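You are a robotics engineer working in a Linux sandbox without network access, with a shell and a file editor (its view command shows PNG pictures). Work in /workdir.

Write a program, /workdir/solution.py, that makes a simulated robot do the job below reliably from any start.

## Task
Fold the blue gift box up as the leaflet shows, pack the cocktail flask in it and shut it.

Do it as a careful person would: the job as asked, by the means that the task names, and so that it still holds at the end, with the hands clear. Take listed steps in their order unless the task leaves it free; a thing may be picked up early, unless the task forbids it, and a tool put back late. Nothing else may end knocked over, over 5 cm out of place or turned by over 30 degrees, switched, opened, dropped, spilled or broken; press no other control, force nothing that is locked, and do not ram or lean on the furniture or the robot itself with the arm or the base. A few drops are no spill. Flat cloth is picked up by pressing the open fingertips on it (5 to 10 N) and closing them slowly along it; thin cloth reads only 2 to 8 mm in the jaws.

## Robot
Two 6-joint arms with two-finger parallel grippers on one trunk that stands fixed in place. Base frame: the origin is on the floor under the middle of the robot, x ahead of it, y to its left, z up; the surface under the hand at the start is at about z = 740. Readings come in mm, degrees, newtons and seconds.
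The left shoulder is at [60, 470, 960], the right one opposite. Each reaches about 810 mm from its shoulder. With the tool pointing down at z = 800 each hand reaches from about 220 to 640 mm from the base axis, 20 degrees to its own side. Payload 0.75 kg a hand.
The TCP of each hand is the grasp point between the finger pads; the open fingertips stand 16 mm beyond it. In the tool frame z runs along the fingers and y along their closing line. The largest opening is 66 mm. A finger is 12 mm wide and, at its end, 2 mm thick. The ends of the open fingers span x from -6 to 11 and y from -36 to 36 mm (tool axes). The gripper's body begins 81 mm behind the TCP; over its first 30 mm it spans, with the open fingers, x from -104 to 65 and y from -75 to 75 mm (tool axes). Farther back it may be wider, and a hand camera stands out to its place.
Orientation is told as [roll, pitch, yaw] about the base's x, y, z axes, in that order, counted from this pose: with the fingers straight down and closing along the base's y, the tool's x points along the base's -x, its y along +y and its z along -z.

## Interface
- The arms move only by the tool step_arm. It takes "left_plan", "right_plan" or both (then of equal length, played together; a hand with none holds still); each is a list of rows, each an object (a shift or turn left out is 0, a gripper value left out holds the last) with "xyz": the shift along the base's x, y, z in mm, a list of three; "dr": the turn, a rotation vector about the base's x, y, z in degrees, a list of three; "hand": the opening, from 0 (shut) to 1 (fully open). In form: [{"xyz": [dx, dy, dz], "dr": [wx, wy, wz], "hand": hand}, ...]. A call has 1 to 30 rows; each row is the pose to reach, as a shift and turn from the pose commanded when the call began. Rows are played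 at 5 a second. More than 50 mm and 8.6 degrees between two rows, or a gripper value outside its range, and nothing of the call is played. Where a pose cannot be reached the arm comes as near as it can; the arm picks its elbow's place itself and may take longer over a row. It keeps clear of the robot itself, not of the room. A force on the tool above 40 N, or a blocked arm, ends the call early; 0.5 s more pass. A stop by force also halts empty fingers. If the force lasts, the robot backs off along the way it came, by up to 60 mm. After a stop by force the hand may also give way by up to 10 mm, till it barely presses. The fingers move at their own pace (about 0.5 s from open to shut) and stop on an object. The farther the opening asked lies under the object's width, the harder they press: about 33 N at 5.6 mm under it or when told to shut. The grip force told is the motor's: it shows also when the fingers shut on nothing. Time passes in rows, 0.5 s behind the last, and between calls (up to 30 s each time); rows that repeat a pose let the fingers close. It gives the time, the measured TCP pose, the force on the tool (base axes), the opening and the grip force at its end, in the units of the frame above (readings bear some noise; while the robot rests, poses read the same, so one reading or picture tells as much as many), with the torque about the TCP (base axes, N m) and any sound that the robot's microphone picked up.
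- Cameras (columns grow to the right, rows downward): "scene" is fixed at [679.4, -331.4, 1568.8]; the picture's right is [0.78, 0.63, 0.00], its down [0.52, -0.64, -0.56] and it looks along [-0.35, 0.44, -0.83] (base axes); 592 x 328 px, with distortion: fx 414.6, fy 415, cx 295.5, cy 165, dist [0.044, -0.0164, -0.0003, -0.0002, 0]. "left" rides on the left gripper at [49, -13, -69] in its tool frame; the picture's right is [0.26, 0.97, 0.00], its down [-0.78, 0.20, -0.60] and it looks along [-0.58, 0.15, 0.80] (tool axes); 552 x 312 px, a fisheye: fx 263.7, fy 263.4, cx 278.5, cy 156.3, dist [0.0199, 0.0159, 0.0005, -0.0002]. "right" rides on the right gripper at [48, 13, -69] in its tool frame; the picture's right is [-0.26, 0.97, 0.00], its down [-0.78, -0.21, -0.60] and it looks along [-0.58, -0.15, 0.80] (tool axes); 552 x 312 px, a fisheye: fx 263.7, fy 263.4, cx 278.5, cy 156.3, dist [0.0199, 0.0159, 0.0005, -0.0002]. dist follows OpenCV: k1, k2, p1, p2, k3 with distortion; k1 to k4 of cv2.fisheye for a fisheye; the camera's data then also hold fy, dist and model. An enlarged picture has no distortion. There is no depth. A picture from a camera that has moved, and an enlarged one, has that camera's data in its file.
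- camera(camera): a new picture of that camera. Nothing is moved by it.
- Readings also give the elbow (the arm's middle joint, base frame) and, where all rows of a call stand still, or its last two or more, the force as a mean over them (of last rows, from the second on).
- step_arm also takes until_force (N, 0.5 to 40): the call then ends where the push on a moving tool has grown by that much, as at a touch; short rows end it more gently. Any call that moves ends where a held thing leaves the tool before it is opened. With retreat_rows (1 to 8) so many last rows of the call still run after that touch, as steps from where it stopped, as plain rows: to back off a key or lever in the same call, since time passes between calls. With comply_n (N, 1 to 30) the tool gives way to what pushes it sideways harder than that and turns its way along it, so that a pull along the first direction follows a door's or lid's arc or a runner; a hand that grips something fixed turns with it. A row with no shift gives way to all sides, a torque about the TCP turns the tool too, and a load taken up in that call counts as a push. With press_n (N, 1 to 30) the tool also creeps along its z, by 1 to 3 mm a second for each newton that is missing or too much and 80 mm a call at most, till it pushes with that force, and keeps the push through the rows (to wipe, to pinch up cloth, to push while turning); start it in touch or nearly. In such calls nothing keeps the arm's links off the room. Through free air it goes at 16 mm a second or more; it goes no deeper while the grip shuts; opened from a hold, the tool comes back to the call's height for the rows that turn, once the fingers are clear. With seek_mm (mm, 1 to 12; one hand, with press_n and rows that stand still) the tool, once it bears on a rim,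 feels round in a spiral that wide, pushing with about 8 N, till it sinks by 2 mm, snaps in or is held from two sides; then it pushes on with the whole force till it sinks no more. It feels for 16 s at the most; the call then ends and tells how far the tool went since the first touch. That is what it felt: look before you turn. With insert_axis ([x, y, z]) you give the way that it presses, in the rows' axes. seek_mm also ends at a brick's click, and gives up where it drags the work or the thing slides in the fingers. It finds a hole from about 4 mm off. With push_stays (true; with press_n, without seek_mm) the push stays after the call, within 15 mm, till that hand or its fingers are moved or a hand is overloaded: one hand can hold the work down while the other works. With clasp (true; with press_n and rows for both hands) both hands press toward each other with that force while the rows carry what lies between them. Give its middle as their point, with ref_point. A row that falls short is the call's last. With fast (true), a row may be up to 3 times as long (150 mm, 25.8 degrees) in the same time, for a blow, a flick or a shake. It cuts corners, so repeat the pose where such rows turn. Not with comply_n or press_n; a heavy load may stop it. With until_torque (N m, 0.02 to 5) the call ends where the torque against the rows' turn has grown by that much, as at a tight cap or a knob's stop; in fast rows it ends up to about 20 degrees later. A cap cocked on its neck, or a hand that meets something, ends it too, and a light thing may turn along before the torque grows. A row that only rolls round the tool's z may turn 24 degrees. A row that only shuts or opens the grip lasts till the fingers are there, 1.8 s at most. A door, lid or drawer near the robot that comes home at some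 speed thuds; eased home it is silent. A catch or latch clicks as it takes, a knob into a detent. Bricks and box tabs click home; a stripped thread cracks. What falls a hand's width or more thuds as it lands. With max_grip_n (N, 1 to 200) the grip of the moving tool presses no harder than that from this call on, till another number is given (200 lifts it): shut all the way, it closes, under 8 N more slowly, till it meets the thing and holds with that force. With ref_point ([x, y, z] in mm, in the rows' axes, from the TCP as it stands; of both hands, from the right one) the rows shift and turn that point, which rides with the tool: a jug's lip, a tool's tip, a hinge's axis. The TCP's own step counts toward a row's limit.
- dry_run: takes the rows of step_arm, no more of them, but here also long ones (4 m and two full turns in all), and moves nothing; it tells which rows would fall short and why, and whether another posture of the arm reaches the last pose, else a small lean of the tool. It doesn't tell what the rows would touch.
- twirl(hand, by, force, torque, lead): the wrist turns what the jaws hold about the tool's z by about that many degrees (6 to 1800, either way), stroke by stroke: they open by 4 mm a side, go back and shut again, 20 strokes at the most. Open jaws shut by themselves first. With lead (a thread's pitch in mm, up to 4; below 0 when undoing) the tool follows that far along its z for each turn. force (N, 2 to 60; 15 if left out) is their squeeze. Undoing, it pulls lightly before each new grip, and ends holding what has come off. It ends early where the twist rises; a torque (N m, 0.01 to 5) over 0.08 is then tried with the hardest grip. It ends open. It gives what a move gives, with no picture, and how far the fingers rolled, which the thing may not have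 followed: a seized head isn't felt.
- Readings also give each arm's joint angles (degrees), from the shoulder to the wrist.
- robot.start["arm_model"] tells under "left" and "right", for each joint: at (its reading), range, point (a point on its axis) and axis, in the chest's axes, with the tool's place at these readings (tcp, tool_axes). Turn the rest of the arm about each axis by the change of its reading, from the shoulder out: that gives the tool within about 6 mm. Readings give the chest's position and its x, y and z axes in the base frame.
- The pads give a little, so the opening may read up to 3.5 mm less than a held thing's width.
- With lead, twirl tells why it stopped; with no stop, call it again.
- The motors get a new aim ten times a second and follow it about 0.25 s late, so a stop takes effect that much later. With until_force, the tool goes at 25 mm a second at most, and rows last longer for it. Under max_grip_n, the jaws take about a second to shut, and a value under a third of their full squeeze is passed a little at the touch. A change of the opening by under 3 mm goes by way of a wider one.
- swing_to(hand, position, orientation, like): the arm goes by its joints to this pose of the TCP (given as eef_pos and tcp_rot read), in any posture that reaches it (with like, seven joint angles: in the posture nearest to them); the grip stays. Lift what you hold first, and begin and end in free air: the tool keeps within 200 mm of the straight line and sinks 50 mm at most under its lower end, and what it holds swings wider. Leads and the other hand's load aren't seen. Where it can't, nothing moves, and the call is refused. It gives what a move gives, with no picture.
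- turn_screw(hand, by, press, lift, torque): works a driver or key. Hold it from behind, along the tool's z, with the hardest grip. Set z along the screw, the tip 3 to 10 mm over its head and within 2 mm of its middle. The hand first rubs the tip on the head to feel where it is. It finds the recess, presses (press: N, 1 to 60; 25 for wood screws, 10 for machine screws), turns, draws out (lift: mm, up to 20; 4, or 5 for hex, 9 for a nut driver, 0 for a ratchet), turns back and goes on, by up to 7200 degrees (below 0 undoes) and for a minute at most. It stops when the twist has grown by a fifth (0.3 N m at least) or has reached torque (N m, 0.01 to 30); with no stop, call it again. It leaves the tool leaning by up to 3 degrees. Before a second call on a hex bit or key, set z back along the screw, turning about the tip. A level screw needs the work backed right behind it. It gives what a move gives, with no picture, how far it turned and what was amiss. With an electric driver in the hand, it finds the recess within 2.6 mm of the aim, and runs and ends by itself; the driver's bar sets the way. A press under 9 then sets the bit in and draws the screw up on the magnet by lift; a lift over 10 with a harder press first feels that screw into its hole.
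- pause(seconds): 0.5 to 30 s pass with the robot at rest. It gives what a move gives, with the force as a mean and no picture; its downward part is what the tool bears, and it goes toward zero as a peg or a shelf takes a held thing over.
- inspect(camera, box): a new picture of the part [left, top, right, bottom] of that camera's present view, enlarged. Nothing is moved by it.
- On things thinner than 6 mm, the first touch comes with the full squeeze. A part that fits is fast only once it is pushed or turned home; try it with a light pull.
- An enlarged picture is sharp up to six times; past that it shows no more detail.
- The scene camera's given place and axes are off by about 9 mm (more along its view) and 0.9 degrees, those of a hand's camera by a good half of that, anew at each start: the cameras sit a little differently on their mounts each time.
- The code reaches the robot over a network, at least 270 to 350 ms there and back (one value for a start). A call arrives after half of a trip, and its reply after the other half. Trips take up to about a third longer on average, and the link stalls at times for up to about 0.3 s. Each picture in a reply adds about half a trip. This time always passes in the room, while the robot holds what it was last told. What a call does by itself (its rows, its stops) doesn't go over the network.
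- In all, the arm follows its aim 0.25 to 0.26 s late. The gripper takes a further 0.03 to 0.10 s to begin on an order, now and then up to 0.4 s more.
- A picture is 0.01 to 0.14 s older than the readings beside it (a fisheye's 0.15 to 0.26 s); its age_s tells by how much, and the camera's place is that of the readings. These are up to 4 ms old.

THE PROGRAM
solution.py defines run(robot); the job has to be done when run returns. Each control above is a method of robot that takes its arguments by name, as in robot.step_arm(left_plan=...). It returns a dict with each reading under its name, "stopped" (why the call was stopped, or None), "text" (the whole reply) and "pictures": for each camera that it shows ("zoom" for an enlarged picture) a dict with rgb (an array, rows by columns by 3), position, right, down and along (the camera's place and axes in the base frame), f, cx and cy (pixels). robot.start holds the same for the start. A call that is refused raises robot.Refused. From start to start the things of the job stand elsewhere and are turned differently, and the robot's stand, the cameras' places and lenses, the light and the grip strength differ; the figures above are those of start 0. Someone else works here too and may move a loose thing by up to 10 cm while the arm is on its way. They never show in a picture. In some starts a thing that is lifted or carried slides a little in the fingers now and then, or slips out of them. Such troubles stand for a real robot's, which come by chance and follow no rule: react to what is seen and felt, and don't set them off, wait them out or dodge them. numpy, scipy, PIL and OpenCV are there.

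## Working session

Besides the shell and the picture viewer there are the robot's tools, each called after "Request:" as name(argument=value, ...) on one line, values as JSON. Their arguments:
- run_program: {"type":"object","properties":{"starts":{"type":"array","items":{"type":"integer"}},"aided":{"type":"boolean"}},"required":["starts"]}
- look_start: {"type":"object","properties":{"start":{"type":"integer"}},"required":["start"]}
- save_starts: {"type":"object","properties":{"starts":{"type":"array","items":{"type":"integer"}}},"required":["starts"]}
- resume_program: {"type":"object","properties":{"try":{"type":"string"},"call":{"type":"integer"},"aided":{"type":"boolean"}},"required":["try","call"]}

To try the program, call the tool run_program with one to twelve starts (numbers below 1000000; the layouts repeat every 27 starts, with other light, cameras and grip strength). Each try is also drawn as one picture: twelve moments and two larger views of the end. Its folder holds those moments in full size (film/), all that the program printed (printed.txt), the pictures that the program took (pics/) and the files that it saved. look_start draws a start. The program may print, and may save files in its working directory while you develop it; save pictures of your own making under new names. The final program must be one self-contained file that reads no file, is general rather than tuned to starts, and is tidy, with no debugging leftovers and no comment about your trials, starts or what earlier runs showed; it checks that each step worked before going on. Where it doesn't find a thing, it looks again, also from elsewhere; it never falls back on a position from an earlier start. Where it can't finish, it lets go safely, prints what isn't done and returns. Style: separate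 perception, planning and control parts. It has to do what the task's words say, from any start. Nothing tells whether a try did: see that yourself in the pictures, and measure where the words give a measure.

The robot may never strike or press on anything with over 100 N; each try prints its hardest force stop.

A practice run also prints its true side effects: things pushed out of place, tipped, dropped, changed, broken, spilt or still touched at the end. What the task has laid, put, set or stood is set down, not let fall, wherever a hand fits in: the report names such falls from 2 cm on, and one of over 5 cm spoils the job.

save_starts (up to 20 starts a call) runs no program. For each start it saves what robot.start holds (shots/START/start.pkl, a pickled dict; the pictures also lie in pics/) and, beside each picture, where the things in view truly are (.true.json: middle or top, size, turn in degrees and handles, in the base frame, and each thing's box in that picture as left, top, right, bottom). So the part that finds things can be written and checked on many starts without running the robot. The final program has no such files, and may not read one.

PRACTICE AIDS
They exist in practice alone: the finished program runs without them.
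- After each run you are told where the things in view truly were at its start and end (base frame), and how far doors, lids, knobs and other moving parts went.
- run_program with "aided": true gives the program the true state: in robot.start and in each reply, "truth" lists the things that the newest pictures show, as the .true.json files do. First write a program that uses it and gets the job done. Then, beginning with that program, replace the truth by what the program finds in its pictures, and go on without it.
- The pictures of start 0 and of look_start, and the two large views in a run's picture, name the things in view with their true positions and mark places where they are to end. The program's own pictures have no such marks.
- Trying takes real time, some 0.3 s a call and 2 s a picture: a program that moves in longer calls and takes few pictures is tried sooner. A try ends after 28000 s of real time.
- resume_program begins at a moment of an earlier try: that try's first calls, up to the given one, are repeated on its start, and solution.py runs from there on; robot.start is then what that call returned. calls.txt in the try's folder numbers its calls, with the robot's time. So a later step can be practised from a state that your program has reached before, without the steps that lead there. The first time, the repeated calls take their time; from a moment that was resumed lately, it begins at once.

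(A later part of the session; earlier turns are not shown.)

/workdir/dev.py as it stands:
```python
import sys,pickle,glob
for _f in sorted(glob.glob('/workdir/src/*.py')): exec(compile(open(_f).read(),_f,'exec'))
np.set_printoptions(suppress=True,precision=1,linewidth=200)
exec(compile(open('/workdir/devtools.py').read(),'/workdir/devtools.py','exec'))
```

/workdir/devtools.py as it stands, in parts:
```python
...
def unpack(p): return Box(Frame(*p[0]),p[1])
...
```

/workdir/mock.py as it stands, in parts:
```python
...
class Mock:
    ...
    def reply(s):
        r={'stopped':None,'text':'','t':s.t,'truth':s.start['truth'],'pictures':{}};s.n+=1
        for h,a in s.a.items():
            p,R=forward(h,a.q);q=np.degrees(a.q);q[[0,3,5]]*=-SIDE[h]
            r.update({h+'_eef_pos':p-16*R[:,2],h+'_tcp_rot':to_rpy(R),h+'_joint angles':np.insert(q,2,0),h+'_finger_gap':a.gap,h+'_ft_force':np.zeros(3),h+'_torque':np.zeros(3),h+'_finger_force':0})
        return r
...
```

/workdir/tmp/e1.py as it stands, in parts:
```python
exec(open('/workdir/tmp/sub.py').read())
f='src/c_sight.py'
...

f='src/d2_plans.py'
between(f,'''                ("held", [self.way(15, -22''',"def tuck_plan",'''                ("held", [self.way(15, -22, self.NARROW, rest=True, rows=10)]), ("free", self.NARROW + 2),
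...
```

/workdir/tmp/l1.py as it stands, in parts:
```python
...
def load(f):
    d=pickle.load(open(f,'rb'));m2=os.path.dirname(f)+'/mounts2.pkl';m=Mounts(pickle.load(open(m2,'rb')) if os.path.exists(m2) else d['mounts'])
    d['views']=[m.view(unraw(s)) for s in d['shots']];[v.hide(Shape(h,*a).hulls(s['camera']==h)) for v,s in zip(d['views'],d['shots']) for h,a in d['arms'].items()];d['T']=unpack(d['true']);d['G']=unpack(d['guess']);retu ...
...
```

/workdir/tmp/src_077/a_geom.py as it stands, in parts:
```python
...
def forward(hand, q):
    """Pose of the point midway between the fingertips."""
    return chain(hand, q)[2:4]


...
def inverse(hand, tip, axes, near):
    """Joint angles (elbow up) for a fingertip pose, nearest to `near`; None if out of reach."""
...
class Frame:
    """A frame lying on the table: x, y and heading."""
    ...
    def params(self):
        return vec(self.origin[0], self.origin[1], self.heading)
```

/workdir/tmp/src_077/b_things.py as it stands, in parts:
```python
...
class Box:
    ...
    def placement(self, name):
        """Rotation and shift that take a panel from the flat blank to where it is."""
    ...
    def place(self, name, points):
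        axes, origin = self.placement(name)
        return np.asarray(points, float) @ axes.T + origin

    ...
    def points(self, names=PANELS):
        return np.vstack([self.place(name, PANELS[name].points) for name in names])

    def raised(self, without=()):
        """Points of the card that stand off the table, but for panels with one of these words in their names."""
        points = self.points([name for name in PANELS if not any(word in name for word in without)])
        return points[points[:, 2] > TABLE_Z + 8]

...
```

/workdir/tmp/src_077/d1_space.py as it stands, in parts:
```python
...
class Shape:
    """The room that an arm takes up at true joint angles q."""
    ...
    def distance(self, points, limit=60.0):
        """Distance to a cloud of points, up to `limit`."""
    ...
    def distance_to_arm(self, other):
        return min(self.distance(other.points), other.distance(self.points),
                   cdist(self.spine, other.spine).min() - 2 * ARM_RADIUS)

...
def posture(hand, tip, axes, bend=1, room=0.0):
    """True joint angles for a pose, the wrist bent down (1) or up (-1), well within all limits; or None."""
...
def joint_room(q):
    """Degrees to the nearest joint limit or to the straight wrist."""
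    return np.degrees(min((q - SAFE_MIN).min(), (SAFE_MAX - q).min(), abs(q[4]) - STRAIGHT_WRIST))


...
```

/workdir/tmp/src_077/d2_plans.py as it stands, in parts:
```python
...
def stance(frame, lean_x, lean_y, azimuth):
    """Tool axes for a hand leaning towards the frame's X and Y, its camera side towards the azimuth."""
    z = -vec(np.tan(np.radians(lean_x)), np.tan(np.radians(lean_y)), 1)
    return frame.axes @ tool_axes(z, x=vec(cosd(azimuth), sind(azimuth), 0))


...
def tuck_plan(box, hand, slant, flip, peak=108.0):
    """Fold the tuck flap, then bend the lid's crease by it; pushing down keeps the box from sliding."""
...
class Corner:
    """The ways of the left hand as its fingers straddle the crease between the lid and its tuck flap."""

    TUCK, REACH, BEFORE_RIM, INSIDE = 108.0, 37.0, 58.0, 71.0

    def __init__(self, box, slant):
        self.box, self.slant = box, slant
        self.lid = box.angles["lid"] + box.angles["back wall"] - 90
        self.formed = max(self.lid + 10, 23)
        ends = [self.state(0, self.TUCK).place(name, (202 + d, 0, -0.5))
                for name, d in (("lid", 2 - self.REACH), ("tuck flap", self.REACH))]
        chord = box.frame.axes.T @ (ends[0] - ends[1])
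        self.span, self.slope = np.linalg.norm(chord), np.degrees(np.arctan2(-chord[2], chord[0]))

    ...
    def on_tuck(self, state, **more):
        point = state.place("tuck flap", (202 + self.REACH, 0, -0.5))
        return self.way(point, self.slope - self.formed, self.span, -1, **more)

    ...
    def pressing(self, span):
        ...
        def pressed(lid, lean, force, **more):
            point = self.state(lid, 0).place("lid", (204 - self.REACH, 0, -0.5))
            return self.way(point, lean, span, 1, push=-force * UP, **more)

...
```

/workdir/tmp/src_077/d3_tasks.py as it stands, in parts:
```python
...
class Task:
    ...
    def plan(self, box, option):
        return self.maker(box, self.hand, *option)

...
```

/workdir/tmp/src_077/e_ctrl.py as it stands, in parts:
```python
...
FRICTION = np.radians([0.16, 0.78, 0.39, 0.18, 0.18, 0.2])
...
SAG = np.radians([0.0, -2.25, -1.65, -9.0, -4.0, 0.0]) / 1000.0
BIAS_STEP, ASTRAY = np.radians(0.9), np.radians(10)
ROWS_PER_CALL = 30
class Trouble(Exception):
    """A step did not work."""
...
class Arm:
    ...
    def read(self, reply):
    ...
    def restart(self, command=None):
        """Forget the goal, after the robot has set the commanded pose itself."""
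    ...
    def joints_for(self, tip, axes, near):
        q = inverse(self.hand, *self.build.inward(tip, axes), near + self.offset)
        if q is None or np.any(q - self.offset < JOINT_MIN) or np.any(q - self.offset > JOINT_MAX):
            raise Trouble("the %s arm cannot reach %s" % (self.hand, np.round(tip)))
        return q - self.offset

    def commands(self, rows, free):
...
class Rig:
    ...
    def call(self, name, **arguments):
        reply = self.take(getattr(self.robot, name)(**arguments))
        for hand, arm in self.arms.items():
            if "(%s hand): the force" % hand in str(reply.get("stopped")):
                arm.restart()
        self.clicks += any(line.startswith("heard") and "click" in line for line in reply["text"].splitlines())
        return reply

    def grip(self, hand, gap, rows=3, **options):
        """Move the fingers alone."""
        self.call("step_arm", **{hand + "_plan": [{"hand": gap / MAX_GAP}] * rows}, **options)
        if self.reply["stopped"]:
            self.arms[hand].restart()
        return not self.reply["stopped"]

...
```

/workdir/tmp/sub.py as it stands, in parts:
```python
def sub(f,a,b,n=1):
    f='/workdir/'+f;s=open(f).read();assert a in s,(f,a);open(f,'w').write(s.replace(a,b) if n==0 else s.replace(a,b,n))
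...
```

```bash
cd /workdir && grep -il "stop" tmp/*.py | head; ls -t tmp/*.py | head -20; cat tmp/r1.py; sed -n 1,60p src/b_things.py
```

```text
tmp/e2.py
tmp/e_job_old.py
tmp/e_job_overfold.py
tmp/exp25.py
tmp/explib.py
tmp/q1.py
tmp/r4.py
tmp/r3.py
tmp/r2.py
tmp/s1.py
tmp/r1.py
tmp/e1.py
tmp/mem.py
tmp/t9.py
tmp/c8.py
tmp/e4.py
tmp/l6.py
tmp/l5.py
tmp/l4.py
tmp/e3.py
tmp/w1.py
tmp/e2.py
tmp/w2.py
tmp/l3.py
tmp/l2.py
exec(open('/workdir/dev.py').read())
st=STAGES['lid']
for x in (425,435,445,455):
    print(x,[(t.hand[0],(lambda r:(r[0],round(r[1])))(t.best(Box(Frame(x,55,3),a),np.zeros((1,3)),5))) for a,t in st.work])
a,t=st.work[-1];b=Box(Frame(435,55,3),a);why('left',t.plan(b,t.best(b,np.zeros((1,3)),5)[0]),b,skip=('lid','tuck','front'))
a,t=st.work[-2];b=Box(Frame(435,55,3),a);why('left',t.plan(b,t.best(b,np.zeros((1,3)),5)[0]),b,skip=('lid','tuck'))
# ----------------------------------------------------------------------------
# The things. The box's panels are given in its frame: X towards the lid, Y to the left, z up
# ----------------------------------------------------------------------------
CARD = 3.0
FLASK_SIZE = (125.0, 52.0, 23.0)
LEAFLET_WIDTH, LEAFLET_FOOT, LEAFLET_TOP = 420.0, 96.0, (38.0, 265.0)


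def rim_of(outline, step, corners=False):
    """Points along an outline in the card's middle plane, and the outward direction at each."""
    sense = np.sign(cv2.contourArea(outline.astype("f4"), oriented=True))
    points, normals = [], []
    for a, b in zip(outline, np.roll(outline, -1, 0)):
        count = int(np.linalg.norm(b - a) / step) + corners
        for f in (np.arange(count) + 0.5 * (not corners)) / max(count, 1):
            points.append(vec(*(a + f * (b - a)), CARD / 2))
            normals.append(sense * unit(vec(b[1] - a[1], a[0] - b[0], 0)))
    return np.array(points), np.array(normals)


class Panel:
    """A flat panel, hinged to its parent along the line through `hinge` across `outward`."""

    def __init__(self, parent, hinge, outward, length, outline):
        self.parent, self.length = parent, length
        self.hinge, self.outward = vec(*hinge, CARD / 2), vec(*outward, 0)
        self.outline = np.array(outline, float)
        (x0, y0), (x1, y1) = self.outline.min(0), self.outline.max(0)
        grid = np.array([(x, y) for x in np.linspace(x0, x1, int((x1 - x0) / 12) + 2)
                         for y in np.linspace(y0, y1, int((y1 - y0) / 12) + 2)])
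        inside = [cv2.pointPolygonTest(self.outline.astype("f4"), tuple(p), True) > -1 for p in grid]
        flat = np.vstack([grid[inside], self.outline])
        self.points = np.c_[flat, np.full(len(flat), CARD / 2)]
        self.ring = rim_of(self.outline, 40.0, corners=True)[0]
        self.rim, self.normals = rim_of(self.outline, 5.0)


def mirrored(half):
    return half + [(x, -y) for x, y in half[::-1] if y]


def make_panels():
    panels = {
        "base": Panel(None, (0, 0), (1, 0), 0, mirrored([(51.5, 88.3), (-51.5, 88.3)])),
        "front wall": Panel("base", (-51.5, 0), (-1, 0), 50.5, mirrored(
            [(-51.5, 85), (-102, 85), (-102, 10.7), (-96.5, 9.2), (-92.7, 5.3), (-91.3, 0)])),
        "back wall": Panel("base", (51.5, 0), (1, 0), 51, mirrored([(51.5, 85), (102.6, 85)])),
        "lid": Panel("back wall", (102.6, 0), (1, 0), 99.4, mirrored([(102.6, 77.3), (202, 77.3)])),
        "tuck flap": Panel("lid", (202, 0), (1, 0), 44.7, mirrored(
            [(202, 72), (226, 72), (234, 70.7), (240.5, 66.5), (245, 60), (246.7, 52)])),
    }
    ear = [(55, 85), (55, 127.5), (59, 131.5), (84.5, 131.5), (99, 107), (100.5, 85)]
    wing = [(104.8, 77.3), (106, 84), (110, 91), (116, 98.5), (124.5, 105.5), (147.5, 118.5), (181, 118.5),
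            (195.5, 77.3)]
    for side, s in SIDE.items():
        def add(name, parent, x, y, length, outline):
            panels[side + " " + name] = Panel(parent, (x, s * y), (0, s), length, [(a, s * b) for a, b in outline])

        add("front ear", "front wall", -72, 85, 46.5, [(-x, y) for x, y in ear])
        add("back ear", "back wall", 72, 85, 46.5, ear)
```

```bash
cd /workdir && cat tmp/r4.py tmp/r3.py | cut -c1-260; cat > tmp/q2.py <<'EOF'
exec(open('/workdir/dev.py').read())
b=Box(Frame(435,55,3),{**WINGS_IN,'lid':13,'tuck flap':55,'back wall':90})
def shapes(hand,plan):
    q=None;gap=0;out=[]
    for n,ways in plan:
        for w in ways if isinstance(ways,list) else []:
            q=posture(hand,w.tip,w.axes) if q is None else inverse(hand,w.tip,w.axes,q);gap=gap if w.gap is None else w.gap;out.append(Shape(hand,q,gap))
    return out
LS=shapes('left',Corner(b,18).plan());LT=shapes('left',tuck_plan(Box(b.frame,WINGS_IN),'left',18,-1))
res=[]
for lx,ly,az in product((0,10,20,30),(-35,-45,-55,-62),(90,-90,60,120,0,180,30,150,-30,-150,-60,-120)):
    ax=stance(b.frame,lx,ly,az);tip=b.frame(58,-68,25);q=posture('right',tip,ax)
    if q is None: continue
    s=Shape('right',q,0);body=s.points[(s.points-s.tip)@s.axes[:,2]<-31]
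    res.append((lx,ly,az,round(joint_room(q)),round(body[:,2].min()-740),round(s.distance(b.raised(['back wall']))),round(s.distance(b.points(['back wall']))),round(min(s.distance_to_arm(o) for o in LS)),round(min(s.distance_to_arm(o) for o in LT))))
res.sort(key=lambda r:-min(r[3],r[4]-3,r[5]+8,r[6]+10,r[7]-10))
for r in res[:20]: print(r)
EOF
python3 tmp/q2.py
```

```text
exec(open('/workdir/dev.py').read())
def wmin(t,b,o):
    q=None;w=[]
    for n,ways in t.plan(b,o):
        for x in ways if isinstance(ways,list) else []:
            q=posture(t.hand,x.tip,x.axes,t.bend) if q is None else inverse(t.hand,x.tip,x.axes,q)
            if q is None: return -1
            w.append(abs(np.degrees(q[4])))
    return min(w)
Z=np.zeros((1,3));st=STAGES['left roll'];res=[]
for p in product((380,400,420,440),(40,70,100,130),(-15,0,15)):
    a,t=st.work[0];r0=t.best(Box(Frame(*p),a),Z,5)[1]
    if r0<0: continue
    a,t=st.work[1];b=Box(Frame(*p),a)
    c=[(round(wmin(t,b,o)),o,round(t.room(b,Z,o,5))) for o in t.options];c=[x for x in c if x[2]>=0]
    if c: res.append((max(c),p,round(r0)))
for r in sorted(res,reverse=True)[:9]: print(r)
exec(open('/workdir/dev.py').read())
print(np.degrees(JOINT_MIN),np.degrees(JOINT_MAX))
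for st,c in ((7,408),(7,382)):
    d=pickle.load(open('runs/076_start%d/look_%d.pkl'%(st,c),'rb'));print({h:np.degrees(v[0]).round() for h,v in d['arms'].items()})
print(np.degrees(Mounts(d['mounts']).builds['left'].offset))
b=unpack(d['found']);t=side_task('left',SideFlap.rolling);q=None;o=(-10,-24,180)
R=Shape('right',*d['arms']['right'])
for n,ways in t.plan(b,o):
    for x in ways if isinstance(ways,list) else []:
        q=posture('left',x.tip,x.axes) if q is None else inverse('left',x.tip,x.axes,q);s=Shape('left',q,26);print(n,np.degrees(q).round().astype(int),round(s.distance_to_robot()),round(s.distance_to_arm(R)),end='; ')
(0, -45, 180, 9, 38, -3, -2, 46, 60)
(0, -55, 120, 8, 10, -3, -1, 60, 60)
(0, -55, 150, 8, 15, -3, -1, 60, 60)
(0, -55, -60, 8, 17, -3, -1, 44, 60)
(0, -45, 120, 9, 31, -4, -3, 59, 60)
(0, -45, 150, 9, 33, -4, -3, 59, 60)
(0, -45, -30, 4, 33, -4, -3, 58, 60)
(0, -45, -60, 9, 31, -4, -3, 17, 60)
(0, -55, -90, 8, 19, -4, -5, 32, 60)
(0, -55, 60, 8, 10, -4, -6, 60, 60)
(0, -55, 0, 6, 17, -4, -3, 60, 60)
(0, -55, 180, 8, 17, -4, -3, 60, 60)
(0, -55, 30, 8, 15, -4, -5, 60, 60)
(0, -55, -150, 8, 12, -4, -5, 60, 60)
(0, -55, -120, 8, 17, -4, -6, 60, 60)
(10, -45, 90, 4, 22, -4, -5, 60, 60)
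(10, -45, -90, 4, 34, -4, -5, 44, 60)
(10, -45, 60, 4, 31, -3, -5, 51, 60)
(10, -45, 120, 4, 25, -4, -5, 60, 60)
(10, -45, 180, 4, 35, -3, -2, 52, 60)
```

```bash
cd /workdir && cat > tmp/q3.py <<'EOF'
exec(open('/workdir/dev.py').read())
import re
for s in (0,5,7,9,13,14,16,18,19,25):
    c=int(re.findall(r'ck_(\d+)_shut',' '.join(sorted(glob.glob('runs/077_start%d/ck*shut*'%s))))[0])
    fs=[f for f in sorted(glob.glob('runs/077_start%d/look_*.pkl'%s)) if int(f[-7:-4])>c][2:5]
    for f in fs:
        d=pickle.load(open(f,'rb'));T=unpack(d['true']);a=T.angles;sh=Shape('left',*d['arms']['left']);g=d['arms']['left'][1]
        ax,o=T.placement('lid');h=T.place('lid',(102.6,0,1.5))
        fr=[((sh.tip+k*sh.axes[:,1]*g/2-h)@ax)[[0,2]] for k in(1,-1)]
        print(s,f[-7:-4],T.frame.params(),'wings %.0f %.0f'%(a['left lid wing'],a['right lid wing']),'bw %.0f fw %.0f l %.0f T %.0f'%(a['back wall'],a['front wall'],a['lid'],a['tuck flap']),fr,'g',g)
EOF
python3 tmp/q3.py; sed -n '502,514p' runs/077_start18/calls.txt | cut -c1-150
```

```text
0 563 [437.7  59.2   2.8] wings 100 100 bw 91 fw 85 l 13 T 55 [array([140.5, -29.9]), array([159.8,  11.6])] g 45.8
0 570 [438.2  58.5   2.7] wings 100 100 bw 91 fw 85 l 28 T 110 [array([61.1, -7.6]), array([90.5, 28. ])] g 46.2
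0 575 [438.   58.3   2.7] wings 99 100 bw 92 fw 85 l 52 T 108 [array([62.7, -3.2]), array([88.9, 34.1])] g 45.6
5 525 [437.   56.6   3.4] wings 99 99 bw 91 fw 83 l 14 T 55 [array([143.4, -18. ]), array([162. ,  23.9])] g 45.8
5 532 [437.3  56.1   3.5] wings 99 99 bw 91 fw 83 l 28 T 104 [array([68.1,  3.5]), array([96.2, 39.2])] g 45.5
5 537 [437.3  56.    3.5] wings 99 99 bw 92 fw 83 l 55 T 104 [array([71.6,  2.1]), array([98.5, 39.4])] g 46.0
7 499 [435.7  57.2   2.6] wings 100 100 bw 90 fw 85 l 13 T 55 [array([139.4, -21.3]), array([158.7,  20.5])] g 46.0
7 506 [436.9  57.    2.1] wings 100 100 bw 90 fw 85 l 30 T 102 [array([63. ,  0.9]), array([95. , 36.7])] g 48.0
7 511 [436.4  57.2   2.3] wings 100 100 bw 92 fw 85 l 52 T 105 [array([66.5,  1.5]), array([96.1, 40.9])] g 49.2
9 483 [439.6  55.6   2.8] wings 100 102 bw 90 fw 84 l 17 T 52 [array([143.8, -34.9]), array([162.8,   6.9])] g 45.9
9 490 [439.8  56.2   2.7] wings 100 102 bw 90 fw 84 l 32 T 112 [array([58. , -7.5]), array([89.3, 29.8])] g 48.7
9 495 [434.3  55.9   3.1] wings 100 102 bw 92 fw 84 l 49 T 118 [array([56.1, -5.5]), array([79.9, 32.5])] g 44.8
13 576 [445.2  53.    2. ] wings 99 102 bw 90 fw 83 l 18 T 51 [array([141.5, -32.3]), array([161. ,   9.4])] g 46.0
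13 583 [446.2  52.8   1.9] wings 99 102 bw 91 fw 83 l 32 T 106 [array([60.1, -2.7]), array([89.7, 33.2])] g 46.5
13 588 [444.4  53.1   2. ] wings 99 102 bw 92 fw 83 l 51 T 110 [array([61.1, -1.4]), array([86.5, 37.4])] g 46.4
14 597 [438.6  55.9   2.1] wings 99 99 bw 91 fw 84 l 16 T 52 [array([143.5, -32.6]), array([162.6,   9.2])] g 45.9
14 604 [442.8  54.1   3.3] wings 99 99 bw 92 fw 84 l 32 T 103 [array([60.6, -7.6]), array([90.9, 27.1])] g 46.1
14 609 [444.2  53.9   3.2] wings 99 99 bw 92 fw 84 l 52 T 99 [array([63. , -3.3]), array([90. , 33.9])] g 45.9
16 487 [435.2  55.1   2. ] wings 99 100 bw 91 fw 84 l 13 T 56 [array([143.5, -29.9]), array([162.3,  11.6])] g 45.6
16 494 [435.3  54.8   1.9] wings 99 100 bw 91 fw 84 l 26 T 107 [array([67.1, -5.6]), array([95.6, 31.1])] g 46.4
16 499 [435.3  54.9   1.8] wings 99 100 bw 92 fw 84 l 53 T 107 [array([66.9, -4.2]), array([92.9, 33.7])] g 46.0
18 498 [433.2  56.    3.2] wings 99 99 bw 90 fw 84 l 13 T 57 [array([142. , -21.2]), array([160.9,  20.8])] g 46.0
18 505 [433.   56.1   3.2] wings 99 99 bw 91 fw 84 l 26 T 112 [array([65.2, -0.2]), array([93.6, 36.2])] g 46.2
18 513 [413.8  55.6   1.8] wings 99 99 bw 92 fw 84 l 28 T 74 [array([53.5,  6.4]), array([59.1, 50. ])] g 44.0
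19 518 [438.8  56.8   1.9] wings 100 102 bw 90 fw 83 l 13 T 56 [array([140.8, -26.6]), array([160. ,  15.1])] g 45.9
19 525 [436.7  57.1   2.2] wings 100 102 bw 91 fw 83 l 25 T 113 [array([57.7, -4.4]), array([87.9, 34.2])] g 49.0
19 530 [437.2  57.3   2. ] wings 100 102 bw 92 fw 83 l 52 T 111 [array([62.9, -1.3]), array([87.2, 34.9])] g 43.5
25 565 [436.1  53.9   2.2] wings 99 100 bw 91 fw 84 l 14 T 54 [array([147.1, -23.6]), array([166.3,  18.2])] g 46.0
25 572 [436.   53.8   2.1] wings 99 100 bw 92 fw 84 l 29 T 109 [array([68.1, -1.5]), array([97.9, 34.4])] g 46.7
25 577 [435.9  53.9   2.2] wings 99 100 bw 92 fw 84 l 52 T 108 [array([70.2, -0.4]), array([96.6, 37.6])] g 46.3
502 946.1 s step_arm
503 946.4 s inspect
504 946.9 s camera
505 947.4 s camera
506 950.8 s step_arm
507 953.0 s step_arm
508 953.3 s inspect
509 953.8 s camera
510 954.3 s camera
511 955.2 s inspect
512 955.7 s camera
513 956.2 s camera
514 959.1 s step_arm
```

```bash
cd /workdir && for s in 7 9 19 13; do echo "-- $s"; awk '/== shut_lid/{c++} c==1' runs/077_start$s/log.txt | awk '/start l/{n++} n==2' | grep -v LOOK | sed -e 's/ l \[[^]]*\] e\[[^]]*\] [0-9.]*//' -e 's/stopped in row.*/STOP/' -e 's/  */ /g' | tr '\n' '|'; echo; done; ls runs/077_start18/ runs/077_start18/pics | tail -32 | tr '\n' ' '; cat runs/077_start18/printed.txt | tail -5
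```

```text
-- 7
500 start F[-13. 10. -2.] g46.0 |501 near F[ 2. -2. 4.] g46.0 |502 down F[11. -9. 1.] g46.2 tf=90 l=22 |503 formed F[ 2. -4. 6.] g48.0 tf=102 l=29 |507 turned F[ 6. -8. 1.] g49.2 l=39 bw=92 |508 turned F[ 7. -9. 0.] g49.2 l=51 |512 turned F[-1. -2. 7.] g45.5 tf=98 l=71 fw=84 x=439 |513 loose F[-5. 5. 4.] g45.2 tf=95 l=81 x=437 y=60 h=1 |514 shut F[-8. 8. 13.] g44.0 tf=88 l=91 |515 held F[ 3. -3. 9.] g44.2 |516 off F[-0. -0. -6.] g45.0 |END DONE|
-- 9
484 start F[ 11. -10. 1.] g45.9 |485 near F[ 1. -0. 3.] g45.9 |486 down F[ 1. -1. 6.] g46.2 l=28 tf=94 |487 formed F[-5. 3. 4.] g48.7 l=33 tf=107 |491 turned F[ 4. -4. 1.] g48.7 bw=92 l=36 x=438 |492 turned F[ 4. -3. -1.] g44.8 l=50 tf=116 x=436 |496 turned F[ 2. -1. 6.] g47.6 l=60 |497 turned F[ 2. -1. 9.] g47.6 l=66 |498 loose F[ 2. -3. 2.] g49.3 l=58 x=432 STOP|499 loose F[ 5. -7. -1.] g53.8 l=76 tf=104 x=430 STOP|500 loose F[-3. 3. 6.] g47.9 x=427 |501 shut F[-6. 5. 13.] g45.1 l=91 tf=88 y=58 |502 held F[ 4. -4. 10.] g45.1 |503 off F[ 1. -2. -5.] g45.6 |END DONE|
-- 19
519 start F[-7. 6. -0.] g45.9 |520 near F[ 2. -0. 4.] g45.9 |521 down F[ 12. -10. 2.] g46.2 l=21 tf=96 |522 formed F[-8. 6. 3.] g49.0 l=26 tf=108 |526 turned F[ 8. -8. 1.] g45.9 l=39 bw=92 tf=111 |527 turned F[ 7. -8. -0.] g43.5 l=52 tf=114 |531 turned F[-3. 5. 12.] g45.6 l=67 tf=108 x=442 y=58 |532 loose F[-5. 5. 4.] g46.2 l=82 tf=94 x=436 y=60 |533 shut F[-8. 7. 14.] g44.9 l=91 tf=88 |534 held F[ 4. -2. 10.] g45.6 |535 off F[ 0. -1. -6.] g45.9 |END DONE|
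-- 13
577 start F[ 14. -13. 2.] g46.0 |578 near F[ 1. -1. 4.] g46.0 |579 down F[ 0. -0. 5.] g46.1 l=26 tf=92 |580 formed F[-4. 3. 3.] g46.5 l=32 tf=106 |584 turned F[ 9. -9. -0.] g46.3 l=38 tf=110 bw=92 |585 turned F[ 7. -10. 1.] g46.4 l=51 x=444 |589 turned F[0. 1. 2.] g45.1 l=68 tf=106 x=448 y=51 STOP|590 turned F[ 0. -4. 12.] g45.1 tf=104 |591 loose F[-6. 5. 4.] g45.5 l=84 tf=93 x=446 y=55 h=1 |592 shut F[-11. 10. 18.] g43.7 l=91 tf=88 |593 held F[ 2. -0. 12.] g44.5 |594 off F[-1. 0. -6.] g45.2 |END DONE|
564_right.json 564_right.png 567_zoom.json 567_zoom.png 568_left.json 568_left.png 569_right.json 569_right.png 571_zoom.json 571_zoom.png 572_left.json 572_left.png 573_right.json 573_right.png 582_zoom.json 582_zoom.png 583_left.json 583_left.png 584_right.json 584_right.png 587_zoom.json 587_zoom.png 588_left.json 588_left.png 589_right.json 589_right.png 590_zoom.json 590_zoom.png 591_left.json 591_left.png 592_right.json 592_right.png shut_lid shut the lid (the left hand has no room for its work) 2183 s real
```

```bash
cd /workdir && awk '/== lock_left/{c++} c>=1 && c<=3' runs/077_start14/log.txt | sed -e 's/  */ /g' | cut -c1-230 | head -52
```

```text
== lock_left call 382 t=763
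385 carried r [ -9. -86. 17.] e[-0.5 3.4 -0.4] 1.9 F[ 3. 8. 20.] g8.3 x=419 y=67 h=-11 t=3 
388 LOOK slr [-0.4 -0.3 0.6] fw+2 bw-3 l+3 low+8 lwt-1 0.2s 
388 (-10, -24, 180) room -6 
390 near l [-12. 169. 42.] e[ 0. -0.3 -0.3] 0.2 F[-0. 1. 2.] g26.0 riw=98 
391 up again l [-13. 98. 55.] e[ 3.2 10.4 -0.9] 1.1 F[-10. 10. 5.] g25.4 lbe=90 low=91 lwt=46 lfe=91 y=64 h=-14 
392 bend l [-13. 99. 52.] e[ 4. 14.7 -1.6] 1.7 F[-2. 8. 2.] g25.4 lwt=54 x=421 t=0 
393 bend l [-13. 98. 52.] e[ 4.5 13.7 2.4] 1.5 F[-14. 13. 24.] g25.4 lbe=95 lwt=94 lfe=94 
394 bend l [-12. 98. 56.] e[0. 0. 0.] 0.0 F[ 3. -0. 3.] g24.6 lbe=89 low=89 lwt=82 lfe=89 x=423 y=62 stopped in row 2 (left hand): the force on the tool passed its limit at 40 N (the readings are from after the stop); the commande
394 TROUBLE the left hand met something stopped in row 2 (left hand): the force on the tool passed its limit at 40 N (the readings are from after the stop); the commanded pose is now the measured one
403 ODD ['right'] [array([ -2., 3., -10., 3., 8., 2.])] right joints allow a turn about the tool's z of: [230.0, -110.0] / stops so far: 2, the hardest at 40 N
406 LOOK slr [ 0.3 0.7 -0. ] fw+1 bw-3 l+4 low+0 lwt+8 liw-6 1.4s lbe=87 low=49 lwt=49 lfe=85 riw=96 x=440 y=79 h=-16 
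== lock_left call 406 t=801
406 (-19, 0) room 5 
407 ODD ['right'] [array([ -0., 9., -26., 1., 16., -7.])] right joints allow a turn about the tool's z of: [270.0, -70.0] / stops so far: 2, the hardest at 40 N
410 LOOK slr [0.3 0.5 0.2] fw+0 bw-1 l+2 0.4s 
411 start r [-24. -61. 132.] e[ 8.8 23.1 41.2] 1.3 F[ 4. 23. 0.] g30.0 Q[ -1. 8. -23. 1. 14. -7.] 
412 ODD ['right'] [array([ -0., 6., -21., 2., 14., -7.])] right joints allow a turn about the tool's z of: [270.0, -70.0] / stops so far: 2, the hardest at 40 N
412 near r [ -3. -58. 77.] e[ 8.2 26.4 47.6] 1.0 F[ -1. -11. 2.] g30.0 Q[ -0. 6. -21. 2. 14. -7.] 
413 gripped r [ -3. -56. 77.] e[ 8.8 28.1 47.5] 1.1 F[1. 2. 2.] g0.0 Q[ -0. 6. -21. 2. 14. -7.] 
413 TROUBLE the right hand missed the side wall 
414 ODD [] [] right hand out of reach, approached as far as the arm can: row 1 (row 1: joint 2 at its end (1 is at the shoulder); short by 16.0 mm and 0.0 degrees) / right joints allow a turn about the tool's z of: [280.0, -70.0] 
420 LOOK slr [0.4 0.8 0.1] fw+1 bw-2 l+3 low-0 lwt+23 liw-23 1.7s 
== lock_left call 420 t=824
420 (-19, 0) room 5 
421 ODD ['right'] [array([ 1., -3., 3., -2., -3., 0.])] right joints allow a turn about the tool's z of: [270.0, -80.0] / stops so far: 2, the hardest at 40 N
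424 LOOK slr [0.4 0.4 0.1] fw+0 bw-1 l+1 lwt+23 liw-23 0.4s 
425 start r [-28. -81. 108.] e[ 5.1 3.2 17.4] 3.1 F[-1. -6. 0.] g30.0 
426 near r [ -7. -82. 40.] e[ 4.2 2.1 11. ] 2.0 F[ -4. -14. 2.] g30.0 
427 gripped r [ -7. -86. 40.] e[ 5.2 4. 10.9] 2.4 F[-1. -3. 1.] g8.6 rwt=84 x=442 y=84 
430 carried r [ -7. -86. 40.] e[-1.3 0.5 -0.2] 1.3 F[ 1. -4. 21.] g8.5 x=419 y=71 h=-11 t=2 
433 LOOK slr [0.5 2.1 0. ] fw+1 bw-2 l+2 low+7 lwt+10 liw-23 0.4s 
433 (-10, -24, 180) room -4 
435 near l [-10. 173. 40.] e[-0.9 0.8 -2.3] 0.6 F[3. 1. 3.] g26.0 
436 up again l [-10. 86. 59.] e[-0.6 -1.6 2.7] 0.6 F[-6. 3. 3.] g25.9 lbe=90 low=90 lwt=60 lfe=90 
437 bend l [-12. 81. 53.] e[-3.4 -3.7 -0.8] 0.4 F[ 1. 1. -2.] g26.1 lwt=82 liw=18 
438 bend l [-14. 80. 47.] e[-5.6 -4.2 -2.9] 0.9 F[-5. 3. 5.] g26.3 low=87 lwt=95 liw=22 
439 bend l [-14. 79. 38.] e[-5.7 -3.1 -5.9] 1.1 F[-5. 4. 3.] g26.4 liw=40 t=0 
440 down l [-14. 78. 35.] e[-4.9 -0.9 -4.2] 0.7 F[-5. 5. 4.] g23.7 lwt=97 liw=51 
441 down l [-12. 77. 27.] e[-1.6 -2.3 -0.1] 0.4 F[-6. 5. 5.] g26.1 low=89 liw=54 rwt=87 riw=94 
442 low l [-11. 77. 19.] e[-0.3 -3.1 3.1] 0.4 F[-0. -1. 5.] g25.9 liw=60 rwt=91 riw=89 
443 shut l [-11. 85. 17.] e[2.1 3.8 1.1] 0.3 F[1. 1. 7.] g8.2 lwt=69 liw=111 h=-13 
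444 rock 6 0 l [-11. 85. 17.] e[-0.8 -2.1 1. ] 0.5 F[ 8. -6. -2.] g8.2 
445 rock 14 10 l [-11. 86. 16.] e[-2. -1.6 0.5] 2.5 F[-11. 10. 21.] g9.9 lwt=80 liw=100 heard: click
453 LOOK slr [ 0. 2. -0.3] fw+1 bw-1 l+1 0.3s 
456 carried l [-11. 85. 16.] e[-1.5 -2.1 0.1] 0.6 F[ 2. -1. 16.] g8.2 x=434 y=51 h=3 
463 LOOK slr [-0.3 0.7 -0.3] fw+5 bw-2 l+2 0.5s 
== pack_flask call 463 t=889
466 LOOK slr [-0.2 0.6 -0.3] fw+6 bw-1 l+2 0.4s 
469 FLASK [ 576.1 -161. -151.1] err [-1.9 0. -0.1] 
473 FLASK [ 576.4 -160.9 -151.6] err [-1.6 0.1 -0.6] 
473 flask at [ 576.4 -160.9 -151.6] 
```

```bash
cd /workdir && cat > tmp/q4.py <<'EOF'
exec(open('/workdir/dev.py').read())
for s,a,b in((2,82,92),(2,65,77),(3,69,79),(13,588,None),(25,577,None),(9,495,None),(5,537,None)):
    fs=sorted(glob.glob('runs/077_start%d/look_*.pkl'%s));fa=[f for f in fs if int(f[-7:-4])==a][0];fb=fs[fs.index(fa)+1]
    p=[forward('right',pickle.load(open(f,'rb'))['arms']['right'][0])[0] for f in(fa,fb)];print(s,fa[-7:-4],fb[-7:-4],p[1]-p[0])
EOF
python3 tmp/q4.py; grep -h -o "stopped in row.*" runs/077_start*/log.txt | sed 's/row [0-9]*/row/' | sort | uniq -c; cat src/c_sight.py | sed -n '/^def scan_crease/,$p'
```

```text
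2 082 092 [-0.5 -0.4 -0.3]
2 065 077 [-0.9 -0.7  0.2]
3 069 079 [0.5 0.4 0.6]
13 588 599 [-0.5 -0.4 -0.4]
25 577 588 [ 0.1  0.2 -0.2]
9 495 508 [-0.1  0.1 -0.5]
5 537 546 [ 0.1 -0.1 -1.2]
     12 stopped in row (left hand): the force on the tool passed its limit at 40 N (the readings are from after the stop); the commanded pose is now the measured one
      5 stopped in row (left hand): the held thing left the tool; the commanded pose is now the measured one
      2 stopped in row (right hand): the held thing left the tool; the commanded pose is now the measured one
def scan_crease(views, box, name, expected, doubt):
    """The angle, of all that a crease can have, that the views support best."""
    def score(angle):
        state = box.changed({name: angle})
        return (Match(views, state, 8).support(4.5) + sum(view.overlap(state) for view in views) / 300
                - min(((angle - expected) / doubt) ** 2 / 2, 4))

    low, high = next(limits for word, limits in CREASE_LIMITS.items() if word in name)
    return max([box.angles[name], *np.arange(low, high + 1, 6 if name in ("lid", "back wall") else 10)], key=score)


def locate_box(views, guess, spread, loose):
    """The box as the views show it, and how well. It is known to `spread` (mm, mm, degrees), its creases to `loose`."""
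    poses, doubts = [(view.position, view.axes) for view in views], np.r_[spread, list(loose.values())]

    def fitted(box, radii, search):
        def model(numbers):
            return box.changed({name: box.angles[name] + turned for name, turned in zip(loose, numbers[3:])},
                               Frame(*(box.frame.params() + numbers[:3]))), poses

        numbers, match = fit_edges(views, model, doubts, radii, search)
        return model(numbers)[0], match.agreement()

    box = search_box(views, guess, 2 * vec(*spread)) if spread[0] > 12 else guess
    unknown = [name for name, doubt in loose.items() if doubt > 8]
    if unknown:
        box = fitted(box, (22, 12), 2)[0]
        for name in unknown:
            box = box.changed({name: scan_crease(views, box, name, guess.angles[name], loose[name])})
        box = guess.changed({name: box.angles[name] for name in unknown}, box.frame)
    return fitted(box, (20, 13, 8, 4, 3), 3)


class Eyes:
    """Takes the pictures."""

    def __init__(self, rig):
        self.rig, self.mounts = rig, Mounts()
        self.first = {camera: Shot(camera, rig.reply["pictures"][camera], rig.arms.get(camera)) for camera in CAMERAS}

    def shot(self, camera):
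        return Shot(camera, self.rig.call("camera", camera=camera)["pictures"][camera], self.rig.arms.get(camera))

    def zoom(self, points, margin=40.0):
        """An enlarged shot of the scene round these points."""
        view = self.mounts.view(self.first["scene"])
        pixels, size = view.project(points), vec(*view.card.shape[::-1])
        rim = margin * view.lens["f"] / np.linalg.norm(points.mean(0) - view.position)
        low, high = np.clip(pixels.min(0) - rim, 0, size - 40), np.clip(pixels.max(0) + rim, 40, size)
        reply = self.rig.call("inspect", camera="scene", box=[int(v) for v in (*low, *high)])
        return Shot("scene", reply["pictures"]["zoom"])

    def sees(self, hand, points):
        """Whether a good part of the points lies in the view of the hand's camera."""
        shot = self.first[hand]
        pixels = shot.view.project(points, self.mounts.pose(shot, self.rig.arms[hand].q))
        return shot.view.inside(pixels).mean() > 0.15

    def views(self, points, margin=40.0):
        """New views of these points from all cameras that have them in sight."""
        shots = [self.zoom(points, margin)] + [self.shot(hand) for hand in HANDS if self.sees(hand, points)]
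        for shot, (hand, arm) in product(shots, self.rig.arms.items()):
            self.mounts.view(shot).hide(arm.shape.hulls(fingers_only=shot.camera == hand))
        return [shot.view for shot in shots]
```

```bash
cd /workdir && for r in 076 077; do for d in runs/${r}_start*; do awk '/== lock_left/{c++} /== pack/{c=9} c==1' $d/log.txt | grep -E "carried r|LOOK.*low|up again|bend" | head -5 | sed -e 's/^[0-9]* //' -e 's/ F\[[^]]*\] g[0-9.]*//' -e 's/carried r \[[^]]*\] e\[[^]]*\]/car/' -e 's/LOOK.*low/low/' -e 's/ [0-9.]*s / /' -e 's/l[bf]e=[0-9]*//g' -e 's/ l \[[^]]*\] e/ /' -e 's/up again/up/' -e 's/[xyh]=-*[0-9]*//g' -e 's/  */ /g' | tr '\n' '|' | cut -c1-210; echo " ${d#runs/}"; done; done | grep car
```

```text
car 2.4 |low+5 lwt-4 |up [1.6 2.1 0.7] 0.5 low=90 lwt=49 |bend [ 1.3 1.5 -0.6] 0.7 lwt=71 liw=22 |bend [-6.4 -4.5 -6. ] 0.9 low=87 lwt=94 liw=29 |
car 1.8 riw=99 |low+6 lwt-2 rwt=82 |up [1.1 0.5 1.4] 0.6 low=90 lwt=45 |bend [1.1 1.4 1.7] 0.7 lwt=60 liw=26 |bend [-5.8 -4.9 -6.1] 0.8 low=86 lwt=88 liw=37 |
car 1.9 t=3 |low+8 lwt-1 |up [ 3.2 10.4 -0.9] 1.1 low=91 lwt=46 |bend [ 4. 14.7 -1.6] 1.7 lwt=54 t=0 |bend [ 4.5 13.7 2.4] 1.5 lwt=94 |
car 1.1 riw=98 t=2 |low+2 lwt+4 |up [2.1 1.1 1.5] 0.8 low=90 lwt=52 liw=21 t=0 |bend [-2.3 -2.5 -0.9] 0.4 lwt=68 liw=28 |bend [-6. -2.3 -5.5] 0.9 riw=94 lwt=92 |
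car 0.9 |low+1 lwt+1 |up [2. 2.1 1. ] 0.8 liw=21 lwt=50 low=90 |bend [-1.5 -2.7 -1.5] 0.5 liw=28 lwt=70 |bend [-4.9 -1.9 -5.7] 1.1 liw=30 lwt=93 low=87 |
car 1.3 t=2 |low+6 lwt-0 |up [2.3 1.2 2. ] 0.9 low=90 riw=99 lwt=50 |bend [ 0.7 -0.8 0.5] 0.4 lwt=66 liw=23 t=0 |bend [-3.2 -3.1 -1.4] 0.4 lwt=88 |
car 1.6 rwt=82 |low+3 lwt-7 riw=98 |up [2. 1.3 1.6] 0.4 low=90 lwt=50 riw=96 liw=15 |bend [-0.3 -1.9 -0.3] 0.4 lwt=71 liw=20 |bend [-4.9 -3.2 -3. ] 0.8 lwt=92 liw=22 |
car 0.8 |low+2 lwt+2 |up [2.3 1. 1.6] 0.6 liw=17 lwt=50 low=90 |bend [-2.3 -3. -0.3] 0.5 liw=24 lwt=67 rwt=82 |bend [-5.8 -2.9 -7.4] 0.9 lwt=96 |
car 1.9 rwt=82 t=2 |low+5 lwt+0 |up [1.3 5.9 0.3] 1.1 riw=97 low=90 lwt=49 |bend [ 1.8 4.2 -0.2] 0.8 liw=21 lwt=68 t=0 |bend [-7. -4.4 -6.7] 1.0 rwt=84 low=88 liw=28 lwt=94 |
car 1.3 |low+3 lwt-5 |up [3.6 2.7 2.6] 0.8 low=90 lwt=49 |bend [ 2.6 1.9 -0.1] 0.6 lwt=71 liw=21 |bend [-4.8 -3.2 -3.8] 0.7 lwt=94 liw=24 |
```

```bash
cd /workdir && cat tmp/sub.py && cat > tmp/p78.py <<'EOF'
exec(open('/workdir/tmp/sub.py').read())
sub('src/e_ctrl.py','''        if q is None or np.any(q - self.offset < JOINT_MIN) or np.any(q - self.offset > JOINT_MAX):
            raise Trouble("the %s arm cannot reach %s" % (self.hand, np.round(tip)))
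        return q - self.offset
''','''        if q is None or np.max([JOINT_MIN - (q - self.offset), q - self.offset - JOINT_MAX]) > OVERREACH:
            raise Trouble("the %s arm cannot reach %s" % (self.hand, np.round(tip)))
        return np.clip(q - self.offset, JOINT_MIN + 2 * FRICTION, JOINT_MAX - 2 * FRICTION)
''')
sub('src/e_ctrl.py','BIAS_STEP, ASTRAY = np.radians(0.9), np.radians(10)','BIAS_STEP, OVERREACH, ASTRAY = np.radians([0.9, 8, 10])')
sub('src/e_ctrl.py','''        for hand, arm in self.arms.items():
            if "(%s hand): the force" % hand in str(reply.get("stopped")):
                arm.restart()
''','''        if reply.get("stopped"):
            for arm in self.arms.values():
                arm.restart()
''')
sub('src/e_ctrl.py','''        if self.reply["stopped"]:
            self.arms[hand].restart()
        return not''','''        return not''')
sub('src/d2_plans.py','TUCK, REACH, BEFORE_RIM, INSIDE = 108.0, 37.0, 58.0, 71.0','TUCK, REAR, FRONT, BEFORE_RIM, INSIDE = 111.0, 36.0, 32.0, 52.0, 71.0')
sub('src/d2_plans.py','''for name, d in (("lid", 2 - self.REACH), ("tuck flap", self.REACH))]''','''for name, d in (("lid", -self.REAR), ("tuck flap", self.FRONT))]''')
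sub('src/d2_plans.py','(202 + self.REACH, 0, -0.5)','(202 + self.FRONT, 0, -0.5)')
sub('src/d2_plans.py','(204 - self.REACH, 0, -0.5)','(202 - self.REAR, 0, -0.5)')
EOF
python3 tmp/p78.py && grep -h -B3 -A3 "right hand): the held" runs/077_start*/log.txt | cut -c1-130 | head -20; grep -n "stopped" src/*.py | cut -c1-140
```

```text
def sub(f,a,b,n=1):
    f='/workdir/'+f;s=open(f).read();assert a in s,(f,a);open(f,'w').write(s.replace(a,b) if n==0 else s.replace(a,b,n))
def between(f,a,b,new):
    f='/workdir/'+f;s=open(f).read();i=s.index(a);k=s.index(b,i+1) if b else len(s);open(f,'w').write(s[:i]+new+s[k:])
414 near r [  94. -179.   33.] e[-2.2  0.4 -1.2] 0.7 F[-7. -5.  3.] g66.0 
415 down r [ 105. -170.   11.] e[3.2 1.9 2.9] 0.7 F[-9. -5.  4.] g66.0 
416 gripped r [ 106. -169.   11.] e[3.5 2.9 2.9] 0.8 F[-8. -5.  4.] g51.2 
417 up r [ 107. -169.   78.] e[0. 0. 0.] 0.0 F[2. 1. 2.] g0.0 stopped in row 7 (right hand): the held thing left the tool; the com
418 up r [  98. -174.   73.] e[ -3.7  -1.5 -15.3] 1.1 F[12.  8. -4.] g0.0 
424 LOOK slr [-0.   1.  -0.1] fw+1 bw-0 l+1 0.3s  
428 packed [50.8 63.9 23. ] 0.00  
--
85 near r [-145. -180.   33.] e[-0.5 -1.2 -1.1] 0.4 F[-0.  1.  3.] g66.0 
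86 down r [-144. -187.    8.] e[-1.3  0.9 -0.2] 0.3 F[-10.   6.   3.] g66.0 
87 gripped r [-143. -187.    8.] e[-0.4  0.3 -0.1] 0.3 F[-10.   4.   3.] g51.4 
88 up r [-143. -188.   85.] e[0. 0. 0.] 0.0 F[ 2. -1.  2.] g0.0 stopped in row 7 (right hand): the held thing left the tool; the c
89 up r [-143. -187.   84.] e[-0.4  1.1 -3.6] 0.2 F[ 2. -1. -4.] g0.0 
95 FLASK [460.7 -21.1   1.9] err [-0.3  0.9 -0.1]  
99 FLASK [460.3 -21.4   1.9] err [-0.7  0.6 -0.1]  
src/e_ctrl.py:127:        if reply.get("stopped"):
src/e_ctrl.py:136:        return not self.reply["stopped"]
src/e_ctrl.py:147:        arm.restart(None if self.reply["stopped"] else command)
src/e_ctrl.py:174:        """Send rows to the robot; False if it stopped on the way."""
src/e_ctrl.py:188:            if reply["stopped"] or astray or "out of reach" in reply["text"]:
src/e_ctrl.py:237:            raise Trouble("the %s arm was stopped on its way" % hand)
src/f_job.py:86:                if "(%s hand): the force" % hand in str(self.rig.reply["stopped"]):
```

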